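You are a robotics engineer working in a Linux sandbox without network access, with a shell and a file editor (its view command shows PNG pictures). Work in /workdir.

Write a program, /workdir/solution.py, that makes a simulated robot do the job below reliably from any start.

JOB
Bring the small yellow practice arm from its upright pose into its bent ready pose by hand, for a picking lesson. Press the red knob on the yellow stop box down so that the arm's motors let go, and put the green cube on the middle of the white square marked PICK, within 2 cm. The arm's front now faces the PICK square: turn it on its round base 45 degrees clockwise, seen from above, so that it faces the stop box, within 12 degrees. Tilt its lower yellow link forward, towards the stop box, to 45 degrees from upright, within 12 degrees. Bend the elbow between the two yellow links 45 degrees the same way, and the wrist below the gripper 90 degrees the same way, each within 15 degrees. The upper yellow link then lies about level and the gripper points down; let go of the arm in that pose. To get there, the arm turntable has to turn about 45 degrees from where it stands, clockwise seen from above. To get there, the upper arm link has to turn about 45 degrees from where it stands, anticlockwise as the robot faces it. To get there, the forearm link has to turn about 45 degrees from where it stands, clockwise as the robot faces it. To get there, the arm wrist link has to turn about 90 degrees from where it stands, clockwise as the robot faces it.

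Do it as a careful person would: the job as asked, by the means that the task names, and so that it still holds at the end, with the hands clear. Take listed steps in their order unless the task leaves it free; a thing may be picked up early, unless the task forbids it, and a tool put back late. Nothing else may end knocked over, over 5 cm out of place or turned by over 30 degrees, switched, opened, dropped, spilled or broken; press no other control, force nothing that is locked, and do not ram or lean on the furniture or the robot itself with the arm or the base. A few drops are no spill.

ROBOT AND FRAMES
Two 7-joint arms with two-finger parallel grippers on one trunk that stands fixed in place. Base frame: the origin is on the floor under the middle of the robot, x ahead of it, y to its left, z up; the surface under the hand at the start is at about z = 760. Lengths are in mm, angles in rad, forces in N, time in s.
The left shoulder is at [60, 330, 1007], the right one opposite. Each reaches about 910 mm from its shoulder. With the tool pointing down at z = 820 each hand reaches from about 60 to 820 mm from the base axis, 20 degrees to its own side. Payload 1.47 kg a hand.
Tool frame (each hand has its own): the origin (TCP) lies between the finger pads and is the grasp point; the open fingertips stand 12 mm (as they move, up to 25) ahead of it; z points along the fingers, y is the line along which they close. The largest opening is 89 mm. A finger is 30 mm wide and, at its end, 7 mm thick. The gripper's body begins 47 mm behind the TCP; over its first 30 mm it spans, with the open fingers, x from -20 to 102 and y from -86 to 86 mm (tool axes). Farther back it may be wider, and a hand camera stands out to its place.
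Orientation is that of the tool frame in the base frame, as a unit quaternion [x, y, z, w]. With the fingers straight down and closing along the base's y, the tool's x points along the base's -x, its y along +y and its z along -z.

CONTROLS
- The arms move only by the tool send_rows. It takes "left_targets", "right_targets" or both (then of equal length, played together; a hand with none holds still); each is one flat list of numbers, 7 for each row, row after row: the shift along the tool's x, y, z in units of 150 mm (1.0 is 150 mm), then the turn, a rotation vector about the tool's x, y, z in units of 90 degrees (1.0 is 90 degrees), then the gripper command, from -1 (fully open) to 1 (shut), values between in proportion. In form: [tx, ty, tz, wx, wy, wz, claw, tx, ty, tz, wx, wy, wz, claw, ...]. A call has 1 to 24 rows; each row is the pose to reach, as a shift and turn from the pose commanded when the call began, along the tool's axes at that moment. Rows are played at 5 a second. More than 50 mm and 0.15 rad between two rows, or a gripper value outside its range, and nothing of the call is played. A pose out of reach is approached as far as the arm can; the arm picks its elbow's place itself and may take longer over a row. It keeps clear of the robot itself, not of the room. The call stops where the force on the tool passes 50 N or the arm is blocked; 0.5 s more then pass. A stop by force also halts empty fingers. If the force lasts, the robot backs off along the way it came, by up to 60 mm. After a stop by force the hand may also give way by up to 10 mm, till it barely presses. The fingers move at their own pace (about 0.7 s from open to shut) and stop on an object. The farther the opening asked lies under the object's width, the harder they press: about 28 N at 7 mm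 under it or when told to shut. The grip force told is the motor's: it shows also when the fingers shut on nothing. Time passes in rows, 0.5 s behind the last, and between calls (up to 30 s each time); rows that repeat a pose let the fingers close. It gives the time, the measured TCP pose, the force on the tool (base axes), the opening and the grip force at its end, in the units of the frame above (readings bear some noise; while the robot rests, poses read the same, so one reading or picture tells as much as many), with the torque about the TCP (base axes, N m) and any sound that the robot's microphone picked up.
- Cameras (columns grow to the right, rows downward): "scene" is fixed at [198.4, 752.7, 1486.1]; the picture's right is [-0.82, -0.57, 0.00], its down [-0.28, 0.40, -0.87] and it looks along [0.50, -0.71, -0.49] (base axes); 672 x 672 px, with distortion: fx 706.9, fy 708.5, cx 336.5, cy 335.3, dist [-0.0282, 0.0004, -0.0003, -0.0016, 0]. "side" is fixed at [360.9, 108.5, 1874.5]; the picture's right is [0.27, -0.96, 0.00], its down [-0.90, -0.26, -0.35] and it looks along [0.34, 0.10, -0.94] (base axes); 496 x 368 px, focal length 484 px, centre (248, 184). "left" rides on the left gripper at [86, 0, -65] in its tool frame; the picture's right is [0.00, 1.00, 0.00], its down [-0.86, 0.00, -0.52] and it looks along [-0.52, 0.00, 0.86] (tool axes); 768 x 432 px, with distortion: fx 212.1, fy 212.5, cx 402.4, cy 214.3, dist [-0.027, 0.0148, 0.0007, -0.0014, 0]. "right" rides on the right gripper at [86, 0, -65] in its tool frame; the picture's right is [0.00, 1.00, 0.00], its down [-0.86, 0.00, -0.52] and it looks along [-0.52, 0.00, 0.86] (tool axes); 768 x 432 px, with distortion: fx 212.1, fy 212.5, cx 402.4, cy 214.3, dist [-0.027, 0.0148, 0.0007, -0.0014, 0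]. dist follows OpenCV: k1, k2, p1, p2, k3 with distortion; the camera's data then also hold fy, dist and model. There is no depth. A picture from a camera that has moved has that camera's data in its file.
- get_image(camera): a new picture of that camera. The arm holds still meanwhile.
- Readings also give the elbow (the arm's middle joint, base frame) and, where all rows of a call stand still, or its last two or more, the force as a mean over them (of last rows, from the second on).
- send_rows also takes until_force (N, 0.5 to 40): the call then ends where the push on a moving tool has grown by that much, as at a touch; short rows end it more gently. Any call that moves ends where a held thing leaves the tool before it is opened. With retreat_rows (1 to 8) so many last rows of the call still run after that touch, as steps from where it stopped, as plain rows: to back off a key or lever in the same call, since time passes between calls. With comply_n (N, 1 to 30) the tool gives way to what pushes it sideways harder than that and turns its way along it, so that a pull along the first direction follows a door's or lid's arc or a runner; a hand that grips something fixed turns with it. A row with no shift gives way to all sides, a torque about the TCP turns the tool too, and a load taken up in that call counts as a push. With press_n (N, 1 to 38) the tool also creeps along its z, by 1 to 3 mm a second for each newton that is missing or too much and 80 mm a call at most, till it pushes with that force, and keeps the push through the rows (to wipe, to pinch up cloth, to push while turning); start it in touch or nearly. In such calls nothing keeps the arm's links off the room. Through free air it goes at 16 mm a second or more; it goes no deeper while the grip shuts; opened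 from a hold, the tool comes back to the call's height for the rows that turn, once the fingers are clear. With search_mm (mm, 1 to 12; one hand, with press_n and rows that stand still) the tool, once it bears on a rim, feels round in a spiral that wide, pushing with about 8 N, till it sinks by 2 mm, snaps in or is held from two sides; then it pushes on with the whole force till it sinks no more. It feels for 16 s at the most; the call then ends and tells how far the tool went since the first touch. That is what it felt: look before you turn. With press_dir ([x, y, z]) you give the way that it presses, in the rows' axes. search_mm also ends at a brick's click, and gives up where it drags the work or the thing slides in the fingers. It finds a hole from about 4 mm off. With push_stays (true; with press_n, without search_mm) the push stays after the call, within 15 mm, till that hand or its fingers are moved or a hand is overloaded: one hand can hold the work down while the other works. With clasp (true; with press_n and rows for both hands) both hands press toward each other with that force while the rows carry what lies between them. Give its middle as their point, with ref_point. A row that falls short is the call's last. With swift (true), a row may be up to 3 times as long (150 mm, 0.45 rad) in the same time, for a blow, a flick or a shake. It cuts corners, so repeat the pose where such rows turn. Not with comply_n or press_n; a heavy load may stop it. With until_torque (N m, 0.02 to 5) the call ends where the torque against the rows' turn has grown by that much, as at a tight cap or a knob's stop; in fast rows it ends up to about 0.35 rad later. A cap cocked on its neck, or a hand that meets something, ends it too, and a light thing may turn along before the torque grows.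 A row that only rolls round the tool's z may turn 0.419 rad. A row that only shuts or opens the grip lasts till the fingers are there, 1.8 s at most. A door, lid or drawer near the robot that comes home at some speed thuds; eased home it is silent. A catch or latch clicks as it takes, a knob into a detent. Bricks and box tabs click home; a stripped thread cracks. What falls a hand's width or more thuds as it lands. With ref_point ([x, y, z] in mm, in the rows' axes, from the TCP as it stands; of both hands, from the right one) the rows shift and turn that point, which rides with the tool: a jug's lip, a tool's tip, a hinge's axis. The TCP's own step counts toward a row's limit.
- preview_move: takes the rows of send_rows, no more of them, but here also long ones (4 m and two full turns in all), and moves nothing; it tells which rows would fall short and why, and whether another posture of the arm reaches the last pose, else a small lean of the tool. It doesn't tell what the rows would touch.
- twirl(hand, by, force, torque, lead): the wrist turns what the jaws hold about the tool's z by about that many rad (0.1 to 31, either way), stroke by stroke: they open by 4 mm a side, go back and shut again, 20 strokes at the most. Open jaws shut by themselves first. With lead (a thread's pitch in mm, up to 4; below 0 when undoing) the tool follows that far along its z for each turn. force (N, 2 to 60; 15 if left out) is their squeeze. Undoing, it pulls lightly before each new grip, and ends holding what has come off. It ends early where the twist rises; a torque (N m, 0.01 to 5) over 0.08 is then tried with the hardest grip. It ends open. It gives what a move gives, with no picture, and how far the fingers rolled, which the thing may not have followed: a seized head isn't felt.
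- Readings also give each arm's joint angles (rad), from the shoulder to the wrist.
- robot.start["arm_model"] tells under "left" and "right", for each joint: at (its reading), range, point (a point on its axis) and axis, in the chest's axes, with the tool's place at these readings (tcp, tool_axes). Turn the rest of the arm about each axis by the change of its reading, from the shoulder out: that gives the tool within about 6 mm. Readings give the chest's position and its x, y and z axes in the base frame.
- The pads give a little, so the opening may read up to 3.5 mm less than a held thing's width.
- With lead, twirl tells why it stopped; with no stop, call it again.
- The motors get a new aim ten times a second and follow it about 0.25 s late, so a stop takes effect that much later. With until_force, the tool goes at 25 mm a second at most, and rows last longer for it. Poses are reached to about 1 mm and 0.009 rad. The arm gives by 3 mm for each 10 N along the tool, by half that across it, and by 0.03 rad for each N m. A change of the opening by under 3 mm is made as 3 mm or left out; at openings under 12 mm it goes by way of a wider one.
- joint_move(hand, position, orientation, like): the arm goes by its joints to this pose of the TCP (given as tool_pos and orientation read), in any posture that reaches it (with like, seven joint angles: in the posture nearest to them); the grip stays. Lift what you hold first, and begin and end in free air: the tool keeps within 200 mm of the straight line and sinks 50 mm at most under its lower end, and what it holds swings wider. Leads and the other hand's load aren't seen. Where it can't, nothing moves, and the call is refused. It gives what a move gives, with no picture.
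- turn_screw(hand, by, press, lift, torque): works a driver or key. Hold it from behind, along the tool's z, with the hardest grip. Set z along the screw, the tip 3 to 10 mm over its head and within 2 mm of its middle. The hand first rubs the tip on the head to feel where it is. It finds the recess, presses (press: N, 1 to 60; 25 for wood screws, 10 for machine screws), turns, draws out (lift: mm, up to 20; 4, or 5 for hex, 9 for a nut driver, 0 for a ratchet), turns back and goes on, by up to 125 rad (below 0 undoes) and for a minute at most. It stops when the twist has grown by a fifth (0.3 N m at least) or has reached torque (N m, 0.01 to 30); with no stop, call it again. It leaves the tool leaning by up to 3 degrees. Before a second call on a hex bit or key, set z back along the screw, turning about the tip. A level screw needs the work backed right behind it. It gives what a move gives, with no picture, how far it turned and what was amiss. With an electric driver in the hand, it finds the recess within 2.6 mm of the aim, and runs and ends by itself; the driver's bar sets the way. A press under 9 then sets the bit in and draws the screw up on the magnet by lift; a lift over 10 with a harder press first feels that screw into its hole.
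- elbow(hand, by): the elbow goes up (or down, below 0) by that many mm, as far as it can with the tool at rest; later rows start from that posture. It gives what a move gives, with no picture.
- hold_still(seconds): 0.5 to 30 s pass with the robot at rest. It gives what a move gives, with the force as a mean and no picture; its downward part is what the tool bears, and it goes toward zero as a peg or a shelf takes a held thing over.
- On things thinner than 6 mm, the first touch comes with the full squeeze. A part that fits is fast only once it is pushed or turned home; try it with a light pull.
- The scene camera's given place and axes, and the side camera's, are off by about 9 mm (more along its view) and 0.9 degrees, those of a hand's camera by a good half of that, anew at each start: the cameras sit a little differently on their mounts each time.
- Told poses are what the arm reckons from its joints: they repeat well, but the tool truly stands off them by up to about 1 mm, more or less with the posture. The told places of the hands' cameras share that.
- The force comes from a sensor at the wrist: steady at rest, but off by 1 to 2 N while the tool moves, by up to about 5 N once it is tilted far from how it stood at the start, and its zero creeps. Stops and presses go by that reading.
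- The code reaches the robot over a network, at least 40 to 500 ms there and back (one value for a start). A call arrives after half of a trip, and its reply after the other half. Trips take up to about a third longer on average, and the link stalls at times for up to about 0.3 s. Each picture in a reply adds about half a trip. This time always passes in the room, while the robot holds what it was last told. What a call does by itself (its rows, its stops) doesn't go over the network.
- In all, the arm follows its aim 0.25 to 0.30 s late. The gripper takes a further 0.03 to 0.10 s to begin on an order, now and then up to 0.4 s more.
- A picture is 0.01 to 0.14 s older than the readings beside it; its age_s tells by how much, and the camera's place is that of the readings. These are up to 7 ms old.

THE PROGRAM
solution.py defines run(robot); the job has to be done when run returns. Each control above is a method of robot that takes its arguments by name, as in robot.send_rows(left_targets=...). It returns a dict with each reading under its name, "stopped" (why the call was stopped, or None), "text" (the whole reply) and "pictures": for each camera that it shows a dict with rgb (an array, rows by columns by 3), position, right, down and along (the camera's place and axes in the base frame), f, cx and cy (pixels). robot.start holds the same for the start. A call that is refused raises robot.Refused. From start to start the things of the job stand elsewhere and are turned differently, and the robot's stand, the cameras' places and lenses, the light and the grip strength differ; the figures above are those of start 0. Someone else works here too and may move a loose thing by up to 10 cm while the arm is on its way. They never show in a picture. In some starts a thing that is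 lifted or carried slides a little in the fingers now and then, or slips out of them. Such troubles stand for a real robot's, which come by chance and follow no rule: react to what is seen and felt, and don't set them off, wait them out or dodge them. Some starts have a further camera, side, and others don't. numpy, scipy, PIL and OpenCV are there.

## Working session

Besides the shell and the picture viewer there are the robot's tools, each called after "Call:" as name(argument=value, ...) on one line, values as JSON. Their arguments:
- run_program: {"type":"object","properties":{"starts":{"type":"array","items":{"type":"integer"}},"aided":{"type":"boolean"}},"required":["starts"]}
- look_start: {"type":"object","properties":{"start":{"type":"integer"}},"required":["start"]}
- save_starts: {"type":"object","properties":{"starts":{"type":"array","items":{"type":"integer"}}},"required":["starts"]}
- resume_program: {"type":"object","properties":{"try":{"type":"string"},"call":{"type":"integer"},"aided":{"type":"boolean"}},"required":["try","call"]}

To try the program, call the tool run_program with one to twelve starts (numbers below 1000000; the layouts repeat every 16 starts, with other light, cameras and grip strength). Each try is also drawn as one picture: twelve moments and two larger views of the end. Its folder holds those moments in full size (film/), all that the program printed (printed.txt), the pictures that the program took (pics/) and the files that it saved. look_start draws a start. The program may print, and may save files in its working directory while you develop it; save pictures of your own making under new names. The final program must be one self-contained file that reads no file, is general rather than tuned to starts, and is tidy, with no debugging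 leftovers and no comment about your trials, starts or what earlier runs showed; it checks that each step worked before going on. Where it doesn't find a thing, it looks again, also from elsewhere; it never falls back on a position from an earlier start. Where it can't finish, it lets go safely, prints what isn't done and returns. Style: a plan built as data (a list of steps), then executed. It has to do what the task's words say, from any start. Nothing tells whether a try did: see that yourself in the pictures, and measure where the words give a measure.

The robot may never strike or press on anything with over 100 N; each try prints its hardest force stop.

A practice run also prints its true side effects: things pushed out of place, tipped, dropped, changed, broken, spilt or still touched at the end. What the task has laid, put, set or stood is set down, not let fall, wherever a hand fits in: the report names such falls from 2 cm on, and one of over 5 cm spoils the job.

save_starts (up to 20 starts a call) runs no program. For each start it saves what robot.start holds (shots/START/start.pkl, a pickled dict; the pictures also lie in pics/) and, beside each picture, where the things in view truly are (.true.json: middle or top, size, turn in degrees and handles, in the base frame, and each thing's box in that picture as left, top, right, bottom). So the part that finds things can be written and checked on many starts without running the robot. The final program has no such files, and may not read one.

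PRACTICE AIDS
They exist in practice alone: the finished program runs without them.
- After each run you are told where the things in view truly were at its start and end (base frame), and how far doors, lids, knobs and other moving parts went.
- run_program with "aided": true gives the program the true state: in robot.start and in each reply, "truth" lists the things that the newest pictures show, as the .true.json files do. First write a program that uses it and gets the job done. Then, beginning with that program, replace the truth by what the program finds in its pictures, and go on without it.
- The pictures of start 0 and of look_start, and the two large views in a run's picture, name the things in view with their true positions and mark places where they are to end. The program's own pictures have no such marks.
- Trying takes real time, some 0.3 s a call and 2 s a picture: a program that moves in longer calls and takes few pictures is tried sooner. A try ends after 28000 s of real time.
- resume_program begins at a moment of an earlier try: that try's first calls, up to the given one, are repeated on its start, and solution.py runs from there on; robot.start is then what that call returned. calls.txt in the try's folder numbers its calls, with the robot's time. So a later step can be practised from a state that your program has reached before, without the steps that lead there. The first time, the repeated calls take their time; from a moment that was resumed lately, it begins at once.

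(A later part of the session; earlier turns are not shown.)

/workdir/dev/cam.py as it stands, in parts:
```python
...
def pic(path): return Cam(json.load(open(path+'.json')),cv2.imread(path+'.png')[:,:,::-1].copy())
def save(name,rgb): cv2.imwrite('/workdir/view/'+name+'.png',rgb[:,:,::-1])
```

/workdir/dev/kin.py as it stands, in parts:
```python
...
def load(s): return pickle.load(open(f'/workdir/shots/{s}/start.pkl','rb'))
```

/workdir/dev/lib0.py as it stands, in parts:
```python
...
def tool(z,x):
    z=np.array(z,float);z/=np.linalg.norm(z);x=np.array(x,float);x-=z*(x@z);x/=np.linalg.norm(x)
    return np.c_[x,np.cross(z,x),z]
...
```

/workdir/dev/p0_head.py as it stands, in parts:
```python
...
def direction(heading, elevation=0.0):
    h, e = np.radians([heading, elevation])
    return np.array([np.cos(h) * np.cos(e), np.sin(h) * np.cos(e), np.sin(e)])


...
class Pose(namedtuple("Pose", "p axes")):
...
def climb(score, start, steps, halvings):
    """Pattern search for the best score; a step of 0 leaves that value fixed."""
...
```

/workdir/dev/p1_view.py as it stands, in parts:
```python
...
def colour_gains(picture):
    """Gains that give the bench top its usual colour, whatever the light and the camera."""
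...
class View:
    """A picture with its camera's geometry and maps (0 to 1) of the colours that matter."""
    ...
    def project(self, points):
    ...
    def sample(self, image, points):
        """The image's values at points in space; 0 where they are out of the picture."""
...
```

```bash
cd /workdir; ls runs/*/pics | grep png | tr '\n' ' '; cat runs/004_start4/printed.txt | cut -c1-260 | head -80; python3 -c "
import json
print(json.dumps(json.load(open('shots/0/pics/000_scene.true.json')))[:6000])"
```

```text
000_left.png 000_right.png 000_scene.png 000_side.png 002_left.png 014_side.png 017_left.png 022_left.png 023_scene.png 025_left.png 026_scene.png 028_left.png 029_scene.png 000_left.png 000_right.png 000_scene.png 000_side.png 007_left.png 011_left.png 016_side.png 021_side.png 026_side.png 028_side.png 030_left.png 033_left.png 037_left.png 042_side.png 047_side.png 052_side.png 053_scene.png 055_side.png 058_side.png 059_side.png 060_side.png 067_side.png 073_left.png 074_scene.png 075_side.png 078_left.png 079_side.png 082_side.png 084_side.png 086_side.png 089_side.png 091_side.png 093_side.png 096_left.png 101_left.png 102_side.png 104_side.png 106_side.png 109_side.png 111_side.png 113_side.png 116_side.png 118_side.png 120_left.png 121_scene.png 124_side.png dict_keys(['stopped', 'text', 'time_s', 'left_tool_pos', 'left_orientation', 'left_wrist_force', 'left_ft_torque', 'left_grip_width', 'left_grip_force', 'left_joint angles', 'left_elbow', 'right_tool_pos', 'right_orientation', 'right_wrist_force', 'right_ft_to
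   joints {'stopkn': 7.0, 'armtu': -43.8, 'armli': 38.0, 'forearmli': 0.1, 'wristli': 0.1, 'tarebu': -0.0, 'gripperja': 0.0}
[grip] t=62.3 p=[828.9  49.3 964.8] err [ 0.   0.  -0.1] [-0.08  0.03  0.07] F=[1.4 3.  2.6] T=[ 0.26  0.02 -0.59] w=58.9 gf=27.2 q=[ 0.67  0.96 -0.65  1.4   2.65  1.03  0.86] stop=None
[tilt48] t=64.1 p=[824.3  57.1 948.2] err [-1.5   2.9   2.94] [-0.14 -0.12 -0.51] F=[-5.7  6.2 18.6] T=[-0.18 -0.05 -0.55] w=58.9 gf=27.8 q=[ 0.65  0.97 -0.64  1.42  2.61  1.06  0.86] stop=None
[tilt51] t=65.2 p=[821.5  60.4 940.2] err [-1.8   3.7   0.52] [-0.   -0.   -0.44] F=[-5.9  6.2 17.1] T=[-0.13 -0.08 -0.59] w=58.9 gf=28.1 q=[ 0.67  0.98 -0.66  1.44  2.62  1.09  0.86] stop=None
[tilt53] t=66.3 p=[820.   62.1 935.8] err [-1.75  3.85 -0.05] [-0.   -0.   -0.44] F=[-7.   6.5 16.8] T=[-0.11 -0.06 -0.59] w=58.9 gf=28.0 q=[ 0.66  0.98 -0.65  1.45  2.62  1.09  0.85] stop=None
[grip] t=67.7 p=[821.   61.9 934.8] err [-0.75  3.65 -1.05] [-0.   -0.   -0.44] F=[2.2 3.  2.3] T=[ 0.24  0.21 -0.53] w=88.9 gf=0.1 q=[ 0.66  0.98 -0.64  1.44  2.62  1.09  0.85] stop=None
   joints {'stopkn': 7.0, 'armtu': -45.3, 'armli': 51.9, 'forearmli': 0.2, 'wristli': 0.2, 'tarebu': -0.0, 'gripperja': 0.0}
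[back] t=68.9 p=[777.5 104.6 908.8] err [ -1.82   3.92 -12.05] [ 1.39  1.44 -0.18] F=[2.1 2.6 2. ] T=[ 0.19  0.17 -0.5 ] w=88.9 gf=0.2 q=[ 0.68  0.88 -0.67  1.71  2.58  1.22  0.78] stop=None
[aside] t=70.3 p=[692.2  20.2 908.2] err [ -2.28   4.36 -12.65] [ 1.39  1.44 -0.33] F=[2.3 2.6 1.9] T=[ 0.19  0.17 -0.51] w=88.9 gf=0.1 q=[ 0.89  0.69 -0.62  1.96  2.72  1.14  0.58] stop=None
[ 1.03  1.   -0.73  1.22 -1.14  1.1  -0.2 ] [ 1.25  0.95 -0.64  1.26 -1.1   1.37 -0.2 ]
[jm] t=75.4 p=[ 657.7   -0.1 1019.7] err [ 0.21 -0.54 -0.07] [-0.02 -0.08  0.01] F=[-3.   3.   3.1] T=[-0.34  0.35 -0.6 ] w=88.9 gf=0.1 q=[ 1.25  0.95 -0.64  1.25 -1.1   1.37 -0.2 ] stop=None
   joints {'stopkn': 7.0, 'armtu': -45.3, 'armli': 51.9, 'forearmli': 0.2, 'wristli': 0.2, 'gripperja': 0.0, 'tarebu': -0.0}
[in] t=78.1 p=[ 763.6  106.5 1019.1] err [-0.51  0.55 -0.67] [-0.16 -0.02  0.06] F=[-3.2  3.3  3. ] T=[-0.34  0.33 -0.66] w=69.9 gf=0.0 q=[ 1.    0.98 -0.68  1.22 -1.17  1.13 -0.19] stop=None
[grip] t=79.4 p=[ 763.7  106.7 1020.2] err [-0.41  0.75  0.43] [ 0.35 -0.7  -0.58] F=[-3.7  4.7  3.1] T=[-0.07  0.02 -0.94] w=33.4 gf=27.3 q=[ 1.01  0.98 -0.69  1.23 -1.19  1.12 -0.17] stop=None
   joints {'stopkn': 7.0, 'armtu': -45.3, 'armli': 52.0, 'forearmli': 0.2, 'wristli': 0.2, 'gripperja': 0.0, 'tarebu': -0.0}
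[elb9] t=81.5 p=[ 758.4  111.8 1009.6] err [-0.64  0.73  0.71] [ 0.9  -0.23 -0.42] F=[-6.3  4.5  4.8] T=[ 0.2   0.33 -0.96] w=33.4 gf=27.5 q=[ 1.03  0.97 -0.71  1.28 -1.19  1.11  0.  ] stop=None
   joints {'stopkn': 7.0, 'armtu': -45.3, 'armli': 52.4, 'forearmli': 7.9, 'wristli': 0.3, 'gripperja': 0.0, 'tarebu': -0.0}
[elb18] t=83.5 p=[754.4 116.  997.2] err [-0.74  0.99  0.43] [ 1.03 -0.22 -0.17] F=[-4.6  4.5  4.9] T=[ 0.21  0.21 -0.68] w=33.4 gf=27.6 q=[ 1.05  0.98 -0.72  1.31 -1.19  1.1   0.19] stop=None
   joints {'stopkn': 7.0, 'armtu': -45.3, 'armli': 52.4, 'forearmli': 16.8, 'wristli': 0.3, 'gripperja': 0.0, 'tarebu': -0.0}
[elb27] t=85.5 p=[751.7 118.6 984.7] err [-0.91  1.04  0.78] [ 1.21 -0.07 -0.22] F=[-5.8  5.3  4.9] T=[ 0.13  0.28 -0.69] w=33.4 gf=26.9 q=[ 1.06  1.   -0.73  1.33 -1.19  1.09  0.37] stop=None
   joints {'stopkn': 7.0, 'armtu': -45.3, 'armli': 52.4, 'forearmli': 25.5, 'wristli': 0.4, 'gripperja': 0.0, 'tarebu': -0.0}
[elb36] t=87.5 p=[750.3 120.  970.9] err [-1.24  1.35  0.23] [ 1.01 -0.32 -0.05] F=[-6.   5.3  3.4] T=[ 0.14  0.17 -0.68] w=33.4 gf=27.7 q=[ 1.06  1.02 -0.74  1.33 -1.18  1.08  0.55] stop=None
   joints {'stopkn': 7.0, 'armtu': -45.3, 'armli': 52.5, 'forearmli': 34.8, 'wristli': 0.4, 'gripperja': 0.0, 'tarebu': -0.0}
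[elb45] t=89.5 p=[750.8 119.8 957.4] err [-1.13  1.54  0.06] [ 0.95 -0.17  0.18] F=[-7.3  6.8  3.7] T=[ 0.21  0.12 -0.77] w=33.4 gf=27.5 q=[ 1.06  1.05 -0.74  1.32 -1.16  1.08  0.72] stop=None
   joints {'stopkn': 7.0, 'armtu': -45.3, 'armli': 52.5, 'forearmli': 43.7, 'wristli': 0.5, 'gripperja': 0.0, 'tarebu': -0.0}
[grip] t=91.3 p=[750.9 119.9 957.5] err [-1.03  1.64  0.16] [0.97 0.09 0.27] F=[-3.1  3.6  3.3] T=[-0.36  0.37 -0.67] w=69.5 gf=0.1 q=[ 1.06  1.05 -0.74  1.32 -1.15  1.08  0.71] stop=None
   joints {'stopkn': 7.0, 'armtu': -45.3, 'armli': 52.5, 'forearmli': 43.7, 'wristli': 0.5, 'gripperja': 0.0, 'tarebu': -0.0}
[back] t=92.9 p=[644.7  13.7 957.6] err [-0.61  0.95  0.26] [0.09 0.27 0.05] F=[-2.8  4.1  3.1] T=[-0.35  0.35 -0.69] w=69.5 gf=0.0 q=[ 1.29  0.99 -0.67  1.37 -1.07  1.32  0.7 ] stop=None
[pre] t=95.1 p=[624.9 114.9 947.5] err [-0.07 -0.86  0.13] [-0.05  0.13  0.05] F=[-2.9  3.3  3.2] T=[-0.34  0.35 -0.62] w=69.5 gf=0.0 q=[ 1.37  0.79 -0.75  1.8  -1.23  1.19  0.92] stop=None
[in] t=97.5 p=[681.4 173.2 947.8] err [-0.43  1.17  0.43] [-0.05  0.13  0.05] F=[-2.9  3.5  3.2] T=[-0.34  0.35 -0.65] w=69.5 gf=0.1 q=[ 1.23  0.82 -0.79  1.77 -1.32  1.05  0.94] stop=None
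[grip] t=98.7 p=[681.3 173.  947.4] err [-0.53  0.97  0.03] [-0.02  0.21 -0.03] F=[-3.2  3.6  3.3] T=[-0.54  0.52 -0.66] w=23.9 gf=27.7 q=[ 1.23  0.82 -0.79  1.77 -1.32  1.05  0.94] stop=None
   joints {'stopkn': 7.0, 'armtu': -45.3, 'armli': 52.6, 'forearmli': 43.6, 'wristli': 0.5, 'gripperja': 0.0, 'tarebu': -0.0}
[wr15] t=100.9 p=[682.8 171.1 936.9] err [-0.83  0.88 -0.19] [0.12 0.05 0.04] F=[-3.4  4.7  3.1] T=[-0.25  0.31 -0.63] w=23.9 gf=28.3 q=[ 1.24  0.87 -0.81  1.75 -1.28  1.03  1.2 ] stop=None
   joints {'stopkn': 7.0, 'armtu': -45.3, 'armli': 52.6, 'forearmli': 43.6, 'wristli': 14.7, 'gripperja': 0.0, 'tarebu': -0.0}
[wr30] t=103.6 p=[686.6 167.3 927. ] err [-0.73  0.83 -0.47] [-0.04  0.18  0.13] F=[-3.   4.8  3.1] T=[-0.3   0.41 -0.79] w=23.9 gf=28.0 q=[ 1.23  0.91 -0.81  1.72 -1.25  1.02  1.46] stop=None
   joints {'stopkn': 7.0, 'armtu': -45.3, 'armli': 52.6, 'forearmli': 43.7, 'wristli': 29.6, 'gripperja': 0.0, 'tarebu': -0.0}
[wr45] t=105.7 p=[691.9 161.9 919.3] err [-0.76  0.81 -0.24] [0.12 0.53 0.06] F=[-5.9  5.   3. ] T=[-0.21  0.46 -0.72] w=23.9 gf=28.0 q=[ 1.23  0.95 -0.81  1.69 -1.22  1.01  1.7 ] stop=None
   joints {'stopkn': 7.0, 'armtu': -45.2, 'armli': 52.6, 'forearmli': 43.7, 'wristli': 44.2, 'gripperja': 0.0, 'tarebu': -0.0}
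[wr60] t=107.6 p=[698.6 155.3 913.4] err [-0.65  0.87 -0.45] [-0.    0.53  0.09] F=[-6.4  5.   3.1] T=[-0.29  0.57 -0.57] w=23.9 gf=28.2 q=[ 1.22  0.99 -0.82  1.64 -1.19  1.    1.95] stop=None
   joints {'stopkn': 7.0, 'armtu': -45.2, 'armli': 52.6, 'forearmli': 43.7, 'wristli': 59.3, 'gripperja': 0.0, 'tarebu': -0.0}
[wr75] t=109.6 p=[706.1 147.7 910.4] err [-0.55  0.75 -0.37] [0.18 0.56 0.27] F=[-3.1  4.9  2.8] T=[-0.38  0.73 -0.61] w=23.9 gf=28.1 q=[ 1.21  1.03 -0.83  1.59 -1.15  1.    2.18] stop=None
   joints {'stopkn': 7.0, 'armtu': -45.2, 'armli': 52.5, 'forearmli': 43.6, 'wristli': 74.3, 'gripperja': 0.0, 'tarebu': -0.0}
[wr90] t=111.6 p=[713.6 139.7 910.3] err [-0.76  0.54 -0.22] [0.08 0.58 0.16] F=[-4.1  3.7  3.3] T=[-0.45  0.71 -0.59] w=23.9 gf=28.1 q=[ 1.2   1.07 -0.84  1.54 -1.11  0.99  2.41] stop=None
   joints {'stopkn': 7.0, 'armtu': -45.2, 'armli': 52.5, 'forearmli': 43.6, 'wristli': 89.3, 'gripperja': 0.0, 'tarebu': -0.0}
[grip] t=113.8 p=[713.6 140.5 910.1] err [-0.76  1.34 -0.42] [ 0.18 -0.08  0.19] F=[-3.   3.6  3.3] T=[-0.36  0.36 -0.66] w=69.5 gf=0.1 q=[ 1.2   1.07 -0.84  1.54 -1.11  1.    2.42] stop=None
   joints {'stopkn': 7.0, 'armtu': -45.2, 'armli': 52.5, 'forearmli': 43.6, 'wristli': 89.5, 'gripperja': 0.0, 'tarebu': -0.0}
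[back] t=115.5 p=[606.9  33.7 910.8] err [-0.84  0.05  0.28] [0.23 0.02 0.09] F=[-2.8  3.3  3.3] T=[-0.36  0.37 -0.62] w=69.5 gf=0.1 q=[ 1.44  1.02 -0.76  1.56 -0.99  1.25  2.38] stop=None
   joints {'stopkn': 7.0, 'armtu': -45.2, 'armli': 52.5, 'forearmli': 43.6, 'wristli': 89.5, 'gripperja': 0.0, 'tarebu': -0.0}
{"time_s": 0.0, "things": [{"name": "emergency stop knob", "centre": [640.0, 380.0, 836.0], "handles": [[640.0, 380.0, 843.0]], "moves": "slides", "axis": [0.0, 0.0, -1.0], "now": 0.0, "shut_open": [0.0, 7.0], "box": [187, 573, 222, 608]}, {"name": "test cube", "centre": [606.0, -99.0, 772.0], "size": [25.0, 25.0, 25.0], "yaw": -82.0, "tilt": 0, "foot_top_z": [760.0, 785.0], "box": [416, 425, 435, 449]}, {"name": "pick sticker", "top": [670.0, 130.0, 760.0], "size": [36.0, 36.0], "yaw": -90.0, "box": [285, 487, 341, 527]}, {"name": "arm turntable", "centre": [900.0, 130.0, 852.0], "moves": "turns", "axis": [0.0, 0.0, 1.0], "pivot": [900.0, 130.0, 820.0], "now": 0.0, "shut_open": [0.0, 90.0], "box": [165, 375, 227, 441]}, {"name": "upper arm link", "centre": [900.0, 130.0, 964.0], "moves": "turns", "axis": [0.0, -1.0, 0.0], "pivot": [900.0, 130.0, 875.0], "now": -0.0, "shut_open": [0.0, 85.0], "box": [159, 292, 216, 409]}, {"name": "forearm link", "centre": [900.0, 130.0, 1100.0], "moves": "turns", "axis": [0.0, -1.0, 0.0], "pivot": [900.0, 130.0, 1025.0], "now": -0.0, "shut_open": [0.0, 120.0], "box": [152, 209, 203, 321]}, {"name": "arm wrist link", "centre": [900.0, 130.0, 1190.0], "moves": "turns", "axis": [0.0, -1.0, 0.0], "pivot": [900.0, 130.0, 1155.0], "now": -0.0, "shut_open": [0.0, 90.0], "box": [144, 182, 195, 229]}]}
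```

View /workdir/shots/0/pics/000_scene.png

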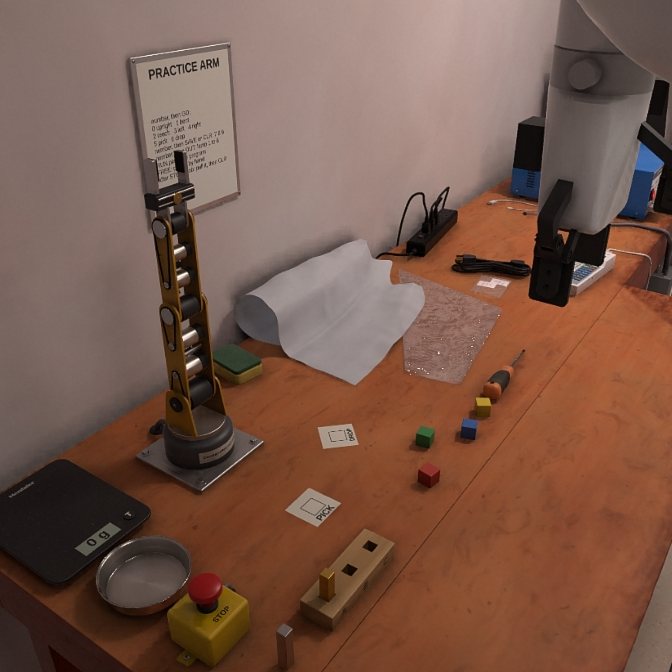

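View /workdir/shots/0/pics/000_left.png

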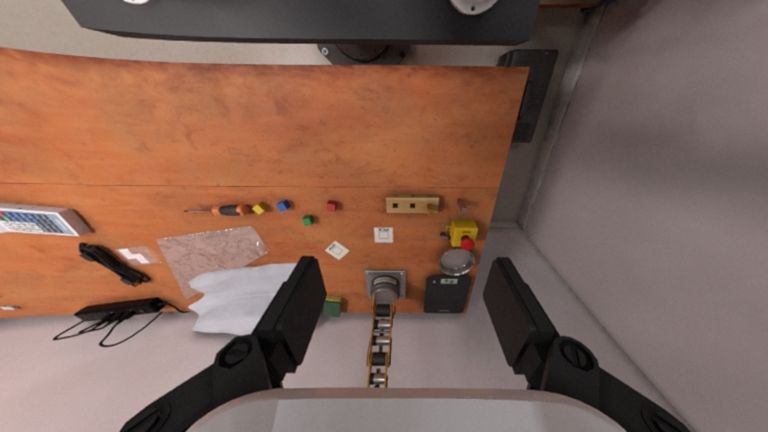

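```bash
cd /workdir/dev; cat > t_m.py <<'E'
from cam import *
fs=['003_start4/pics/007_left','003_start4/pics/030_left','003_start4/pics/033_left','004_start4/pics/073_left','004_start4/pics/096_left','004_start4/pics/120_left']
im=[pic('/workdir/runs/'+f).rgb for f in fs]
save('a',np.vstack([np.hstack(im[i:i+2]) for i in (0,2,4)]))
E
python3 t_m.py
```

```text
(no output)
```

View /workdir/view/a.png

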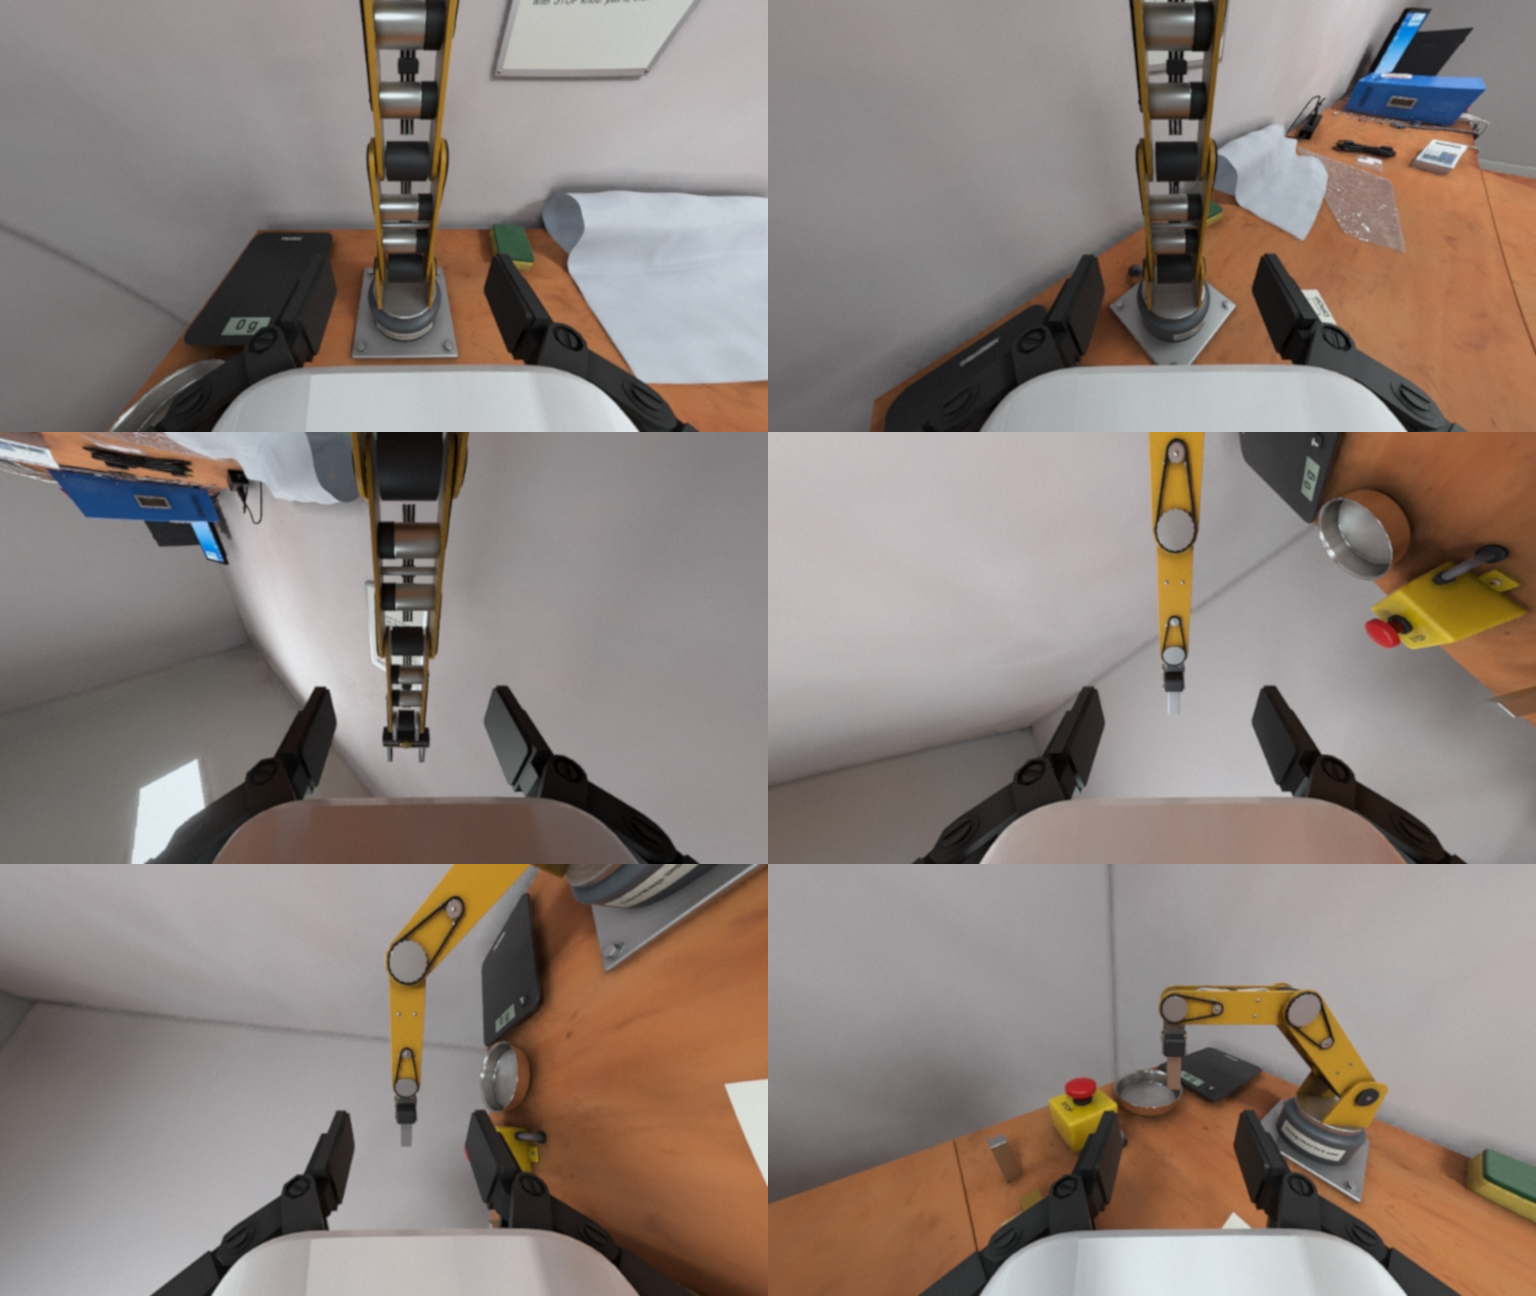

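```bash
cd /workdir/dev; cat > off.py <<'E'
import json,pickle,sys,time,glob
for f in sorted(glob.glob('/workdir/dev/p[0-9]_*.py')): exec(compile(open(f).read(),f,'exec'))
from cam import save
np.set_printoptions(precision=2,suppress=True,linewidth=170)
def lp(path):
    path=path if path[0]=='/' else '/workdir/'+path
    d=json.load(open(path+'.json'));d['rgb']=cv2.imread(path+'.png')[:,:,::-1].copy();return d
CAMAX=np.array([[0,1,0],[-0.8572,0,-0.515],[-0.515,0,0.8572]])
def tool_of(d):
    u,_,vt=np.linalg.svd(np.array([d['right'],d['down'],d['along']],float));A=u@vt
    R=A.T@CAMAX
    return Pose(np.array(d['position'])-R@np.array([86,0,-65.]),R)
def start(n): return pickle.load(open(f'/workdir/shots/{n}/start.pkl','rb'))
def tr(n):
    T={}
    for f in glob.glob(f'/workdir/shots/{n}/pics/*.true.json'):
        for t in json.load(open(f))['things']: T[t['name']]=t
    return T
E
cat > t_f.py <<'E'
from off import *
s=start(0)
for h in ('left','right'):
    R=Rotation.from_quat(s[h+'_orientation']).as_matrix();d=s['pictures'][h]
    print(R.T@(np.array(d['position'])-s[h+'_tool_pos']),np.array([d['right'],d['down'],d['along']])@R, {k:v for k,v in d.items() if k!='rgb'})
d=lp('runs/004_start4/pics/073_left');t=tool_of(d);v=View(d,np.ones(3,np.float32))
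im=cv2.resize(d['rgb'][230:400,230:590],None,fx=4,fy=4,interpolation=cv2.INTER_CUBIC)
im=(255*(im/255.)**0.6).astype(np.uint8)
for sg in (1,-1):
    P=box((-15,15),(sg*44.4,sg*51.4),(12,-25))
    uv=(v.project(t.p+P@t.axes.T)-[230,230]+0.5)*4
    for i in range(8):
        for j in (1,2,4): cv2.line(im,tuple(uv[i].astype(int)),tuple(uv[i^j].astype(int)),(255,0,0),1)
save('a',im)
E
python3 t_f.py
```

```text
[ 86.5  -0.4 -64.1] [[-0.    1.    0.  ]
 [-0.86 -0.   -0.52]
 [-0.52 -0.    0.86]] {'position': array([ 254.3,  192.9, 1315.3]), 'right': array([ 0.,  1., -0.]), 'down': array([ 0.86, -0.  ,  0.52]), 'along': array([ 0.52, -0.  , -0.86]), 'f': 212.1, 'cx': 402.4, 'cy': 214.3, 'fy': 212.5, 'dist': array([-0.03,  0.01,  0.  , -0.  ,  0.  ]), 'model': 'radial', 'age_s': 0.023}
[ 86.5   0.6 -65.5] [[-0.    1.    0.  ]
 [-0.86 -0.   -0.52]
 [-0.52 -0.    0.86]] {'position': array([ 221.1,  -89.5, 1316.7]), 'right': array([ 0.,  1., -0.]), 'down': array([ 0.86, -0.  ,  0.52]), 'along': array([ 0.52, -0.  , -0.86]), 'f': 212.1, 'cx': 402.4, 'cy': 214.3, 'fy': 212.5, 'dist': array([-0.03,  0.01,  0.  , -0.  ,  0.  ]), 'model': 'radial', 'age_s': 0.037}
```

View /workdir/view/a.png

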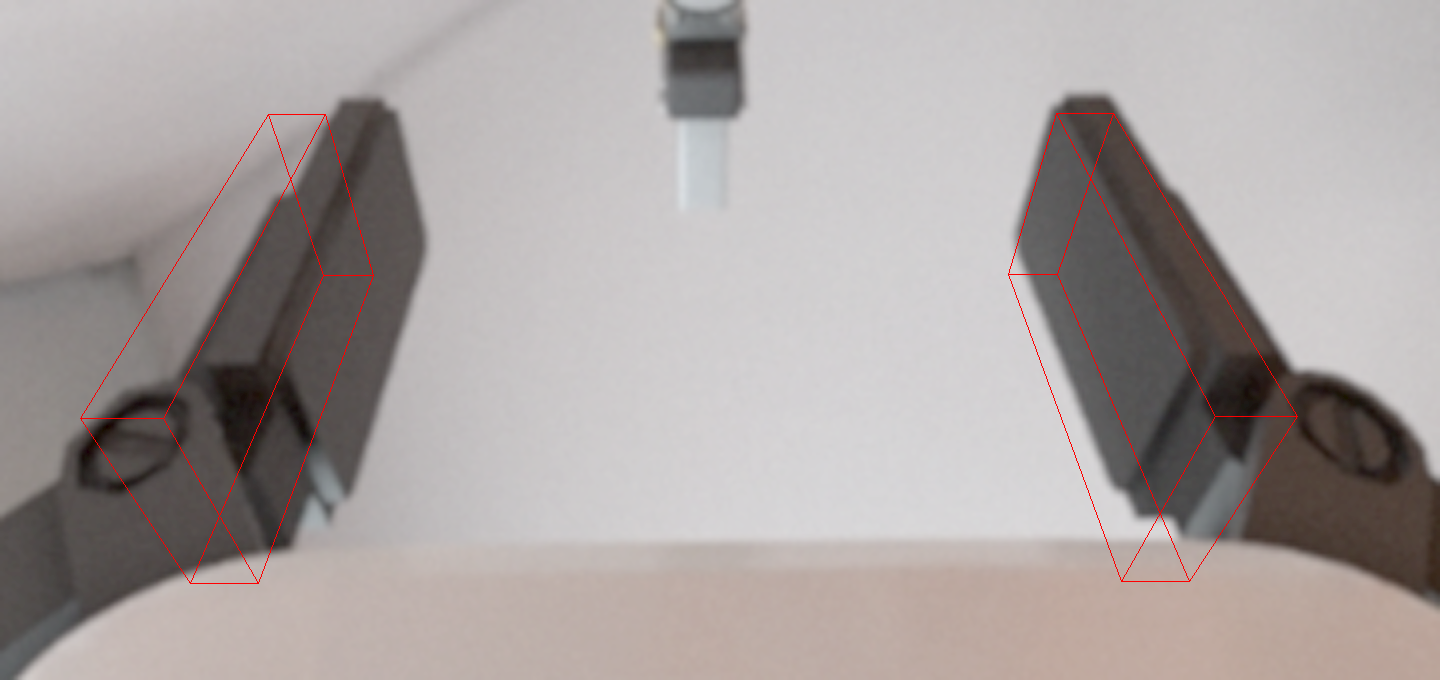

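```bash
cd /workdir/dev; cat > p2_calib.py <<'E'
def finger_rim(opening):
    """Points on the outline of the open fingers (tool frame), and the way out of it at each."""
    half = opening / 2
    edges = [((-12, half, 12), (12, half, 12), (0, -0.7, 0.7)),
             ((-14.5, half, 10), (-14.5, half, -22), (-0.7, -0.7, 0)),
             ((15, half + 2.5, 12.5), (15, half + 6, 12.5), (0.7, 0, 0.7)),
             ((15, half + 7, 11), (15, half + 7, 0), (0.7, 0.7, 0))]
    points = np.vstack([np.linspace(a, b, 8) for a, b, _ in edges])
    outward = np.repeat([way for _, _, way in edges], 8, axis=0)
    mirror = np.array([1, -1, 1])
    return np.vstack([points, points * mirror]), np.vstack([outward, outward * mirror])


def mount_error(views):
    """How far a hand's camera truly sits from its told place (tool frame), seen on the fingers."""
    logs = [np.log(view.light + 0.05) for view in views]

    def contrast(shifts, reach):
        total = 0.0
        for view, log in zip(views, logs):
            points, outward = finger_rim(view.opening)
            spots = points - np.asarray(shifts)[..., None, :]
            inside, outside = (view.sample(log, view.tool.p + (spots + way * outward) @ view.tool.axes.T)
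                               for way in (-reach, reach))
            total = total + np.tanh(1.2 * (outside - inside)).mean(axis=-1)
        return total

    for view in views:
        view.position = view.told_position
    across = np.arange(-12, 13, 2.0)
    shifts = box(across, across, np.arange(-27, 28, 3.0)) @ views[0].axes @ views[0].tool.axes
    coarse = shifts[np.argmax(contrast(shifts, 2.0))]
    return climb(lambda shift: contrast(shift, 0.7), coarse, (1, 1, 1), 3)[0]
E
cat >> off.py <<'E'
def sview(s,cam):
    d=s['pictures'][cam];g=colour_gains(d)
    if cam in('left','right'):
        return View(d,g,Pose(np.array(s[cam+'_tool_pos']),Rotation.from_quat(s[cam+'_orientation']).as_matrix()),s[cam+'_grip_width'])
    return View(d,g)
STARTS=list(range(32))+[1000,1001,1002,1003]
E
cat > t_f.py <<'E'
from off import *
out=[];tiles=[]
for n in STARTS:
    s=start(n)
    for h in ('left','right'):
        v=sview(s,h);t0=time.time();e=mount_error([v]);out.append(CAMAX@e)
        v.position=v.told_position+v.tool.axes@e
        P,O=finger_rim(v.opening);uv=v.project(v.tool.p+P@v.tool.axes.T)
        c=uv.mean(0).astype(int);x0,y0=c[0]-135,c[1]-50
        im=cv2.resize(s['pictures'][h]['rgb'][y0:y0+110,x0:x0+270],None,fx=1.4,fy=1.4)
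        for q in (uv-[x0,y0]+.5)*1.4: cv2.circle(im,tuple(q.astype(int)),0,(0,255,0),-1)
        tiles.append(im)
        print(n,h,CAMAX@e,round(time.time()-t0,2))
out=np.array(out);print(out.mean(0),out.std(0))
save('a',np.vstack([np.hstack(tiles[i:i+4]) for i in range(0,36,4)]))
save('b',np.vstack([np.hstack(tiles[i:i+4]) for i in range(36,72,4)]))
E
python3 t_f.py
```

```text
0 left [-0.5   0.7  -2.72] 0.06
0 right [-0.12 -5.04 -3.14] 0.04
1 left [ 3.37 -4.94 -1.57] 0.05
1 right [ 0.36 -1.8   5.68] 0.04
2 left [-2.99  1.1  18.14] 0.05
2 right [-0.13 -4.73 -1.44] 0.04
3 left [-3.99  0.62  5.49] 0.04
3 right [-0.63 -0.75 19.84] 0.04
4 left [ -4.75  -0.16 -13.61] 0.04
4 right [ 1.   -1.62 14.19] 0.05
5 left [-6.01 -0.11  5.48] 0.05
5 right [-1.12  6.26  0.28] 0.05
6 left [ 3.75 -0.3  -1.93] 0.04
6 right [-0.26 -5.95  2.46] 0.04
7 left [ 2.5   1.27 -6.  ] 0.04
7 right [ -1.88   0.01 -10.01] 0.04
8 left [-1.78  1.19  9.7 ] 0.04
8 right [-1.01 -0.95  5.42] 0.04
9 left [6.5  3.33 1.33] 0.04
9 right [ 1.25 -0.04 -0.9 ] 0.04
10 left [-4.87 -0.77  3.56] 0.05
10 right [ 1.75 -3.65  8.11] 0.04
11 left [ 1.25 -2.46  1.85] 0.04
11 right [-4.    2.   10.73] 0.04
12 left [ -1.62  -2.7  -10.28] 0.04
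12 right [-7.26 -1.87  8.33] 0.05
13 left [ 4.49 -3.21  6.92] 0.05
13 right [ 5.11 -1.73 19.32] 0.05
14 left [ 2.38  1.29 -2.47] 0.04
14 right [ 1.38 -3.82 -5.58] 0.05
15 left [-0.13 -4.67  0.23] 0.04
15 right [-0.63 -4.79 11.99] 0.05
16 left [  2.74  -2.34 -12.47] 0.04
16 right [-0.25 -4.27 -2.55] 0.04
17 left [3.88 1.45 0.76] 0.05
17 right [-1.6  -3.76 15.42] 0.05
18 left [ 3.12 -0.94  0.6 ] 0.04
18 right [-5.23 -0.03 13.66] 0.05
19 left [-7.75 -1.3   2.12] 0.04
19 right [ 0.25 -2.81 -0.34] 0.05
20 left [-1.5  -5.97 -1.35] 0.05
20 right [-5.13  1.06 12.14] 0.04
21 left [-3.12 -2.57 -3.77] 0.04
21 right [5.62 3.45 3.68] 0.04
22 left [ 4.62 -2.14  2.04] 0.04
22 right [-3.75  4.15  2.41] 0.04
23 left [ 1.63  2.17 -2.31] 0.04
23 right [ 0.65 -4.95 -4.66] 0.04
24 left [-1.13 -1.6  -8.46] 0.04
24 right [ 2.87 -3.37  3.68] 0.04
25 left [2.24 4.38 4.17] 0.04
25 right [-2.11 -9.09 -1.11] 0.04
26 left [2.62 1.9  2.2 ] 0.05
26 right [-3.75 -1.65  1.74] 0.04
27 left [3.38 0.61 1.75] 0.05
27 right [-7.    0.79 -0.11] 0.05
28 left [0.88 2.84 4.52] 0.04
28 right [-0.   -2.2  -1.95] 0.04
29 left [ 3.01 -1.98  7.18] 0.04
29 right [-1.74  2.53 10.78] 0.04
30 left [-7.75  3.14 13.54] 0.04
30 right [ 6.74 -3.47 -9.41] 0.05
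31 left [ 3.01 -2.9   5.6 ] 0.04
31 right [-2.12  2.15  5.42] 0.04
1000 left [-3.62 -4.41 -2.8 ] 0.04
1000 right [2.13 0.68 0.47] 0.05
1001 left [ 6.37 -2.91 11.48] 0.04
1001 right [-2.12 -3.1   8.47] 0.04
1002 left [-0.   -1.69  2.75] 0.04
1002 right [5.63 1.17 1.47] 0.04
1003 left [2.49 1.2  9.71] 0.04
1003 right [-2.12 -0.4   3.19] 0.05
[-0.09 -1.03  2.76] [3.52 2.85 7.16]
```

View /workdir/view/a.png

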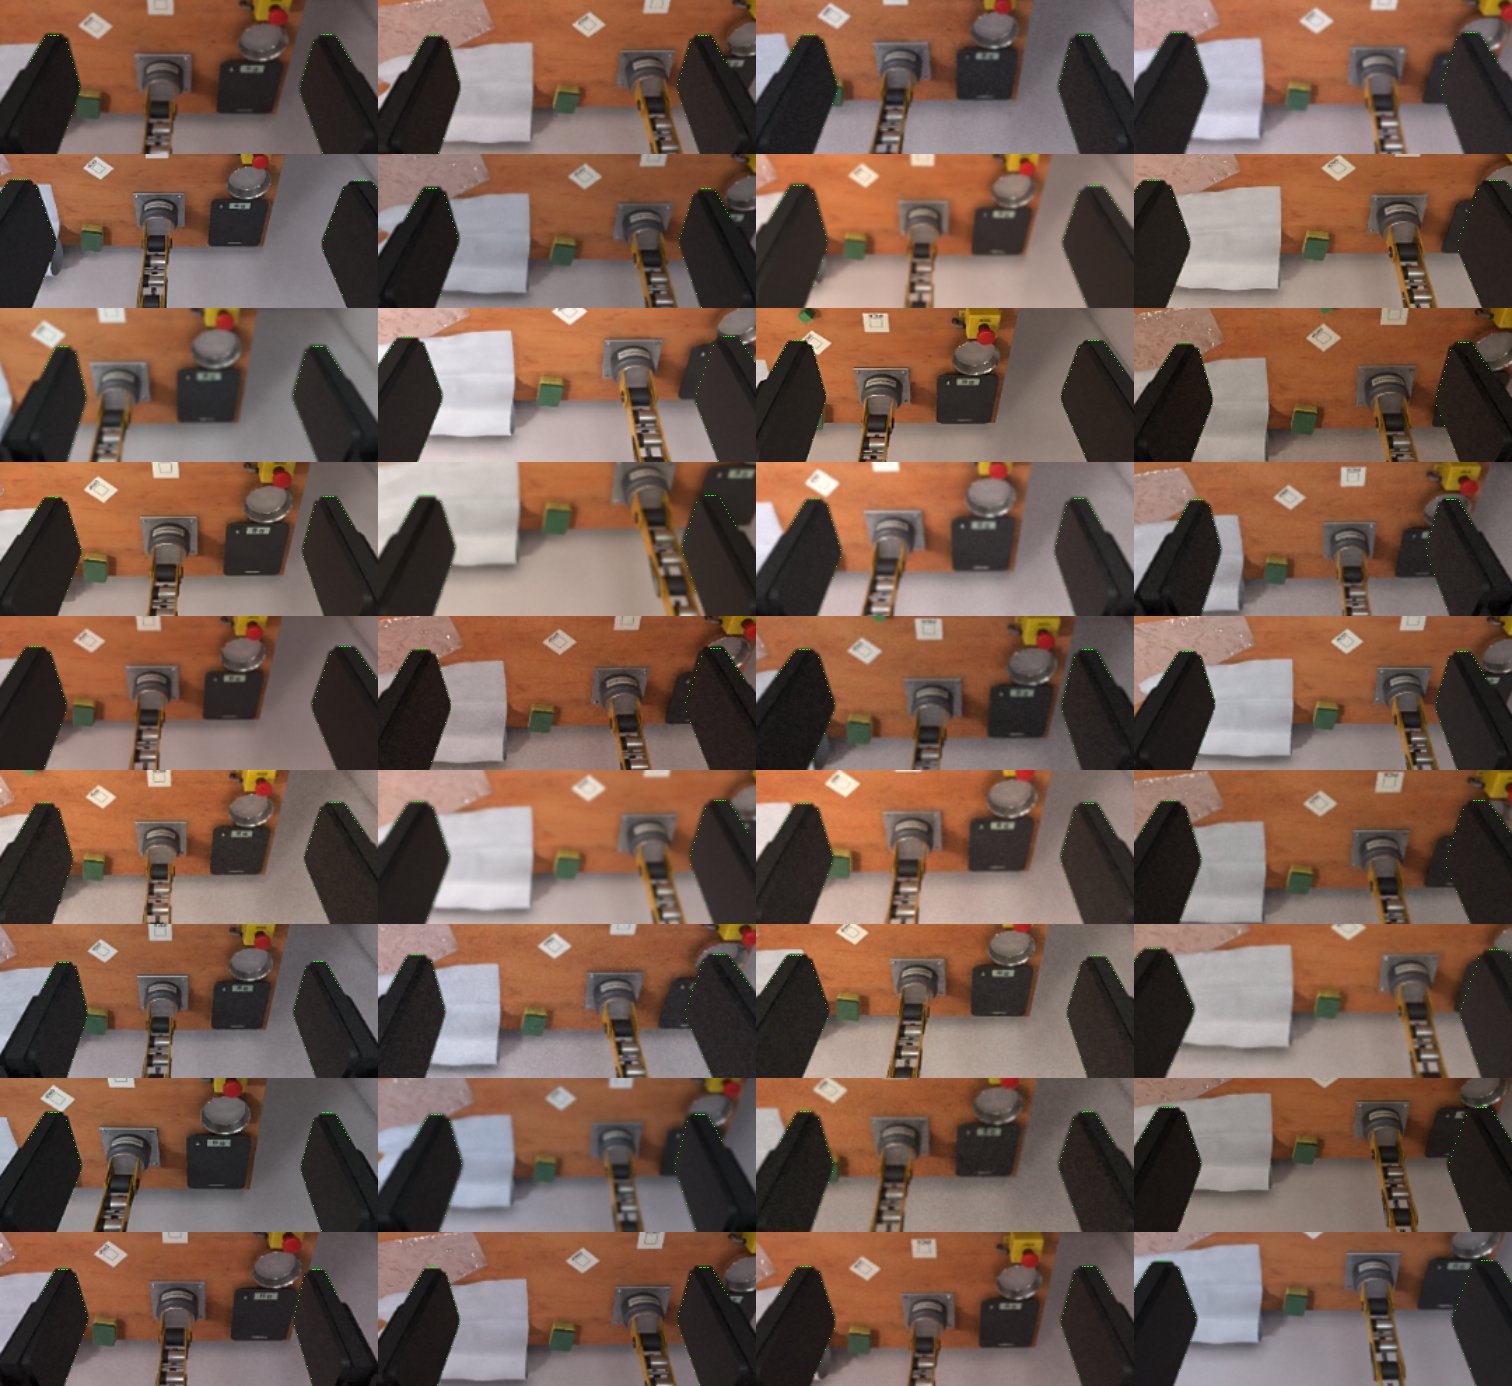

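```bash
cd /workdir/dev; cat > t_o.py <<'E'
from off import *
G=colour_gains(lp('shots/4/pics/000_left'))
def hv(p,w=88.9):
    d=lp(p);v=View(d,G,tool_of(d),w);v.rgb=d['rgb'];return v
cal=[hv('runs/004_start4/pics/073_left'),hv('runs/003_start4/pics/033_left'),hv('runs/003_start4/pics/030_left')]
for c in cal: print(CAMAX@mount_error([c]))
e=mount_error(cal);print(CAMAX@e)
def ortho(v,p0,u,w,W,H,res):
    a,b=np.meshgrid(np.arange(W)*res,np.arange(H)*res)
    P=np.array(p0)+a[...,None]*u+b[...,None]*w
    uv=v.project(P).astype(np.float32)
    return cv2.remap(v.rgb,uv[...,0],uv[...,1],cv2.INTER_CUBIC)
ims=[]
for p,q in (('120',(-45.2,52.5,43.6,89.5)),('096',(-45.3,52.5,43.7,0.5))):
    v=hv(f'runs/004_start4/pics/{p}_left');v.position=v.told_position+v.tool.axes@e
    f=direction(180+q[0]);a=np.cross(f,UP);S=np.array([900,-20,875.])
    P=[S];t=0
    for ln,dq in zip((150,130,40),q[1:]):
        t+=np.radians(dq);P.append(P[-1]+ln*(np.cos(t)*UP+np.sin(t)*f))
    p0=S+370*f+150*UP-27*a
    im=ortho(v,p0,-f,-UP,1400,750,1/3.)
    for x in P:
        c=(int((x-p0)@-f*3),int((x-p0)@-UP*3));cv2.drawMarker(im,c,(255,0,0));cv2.circle(im,c,60,(0,0,255))
    ims.append(im)
save('a',np.vstack(ims))
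E
python3 t_o.py
```

```text
[ -4.75  -0.15 -10.05]
[ -4.63  -0.34 -10.37]
[-4.75 -0.15 -9.96]
[ -4.75  -0.19 -10.14]
```

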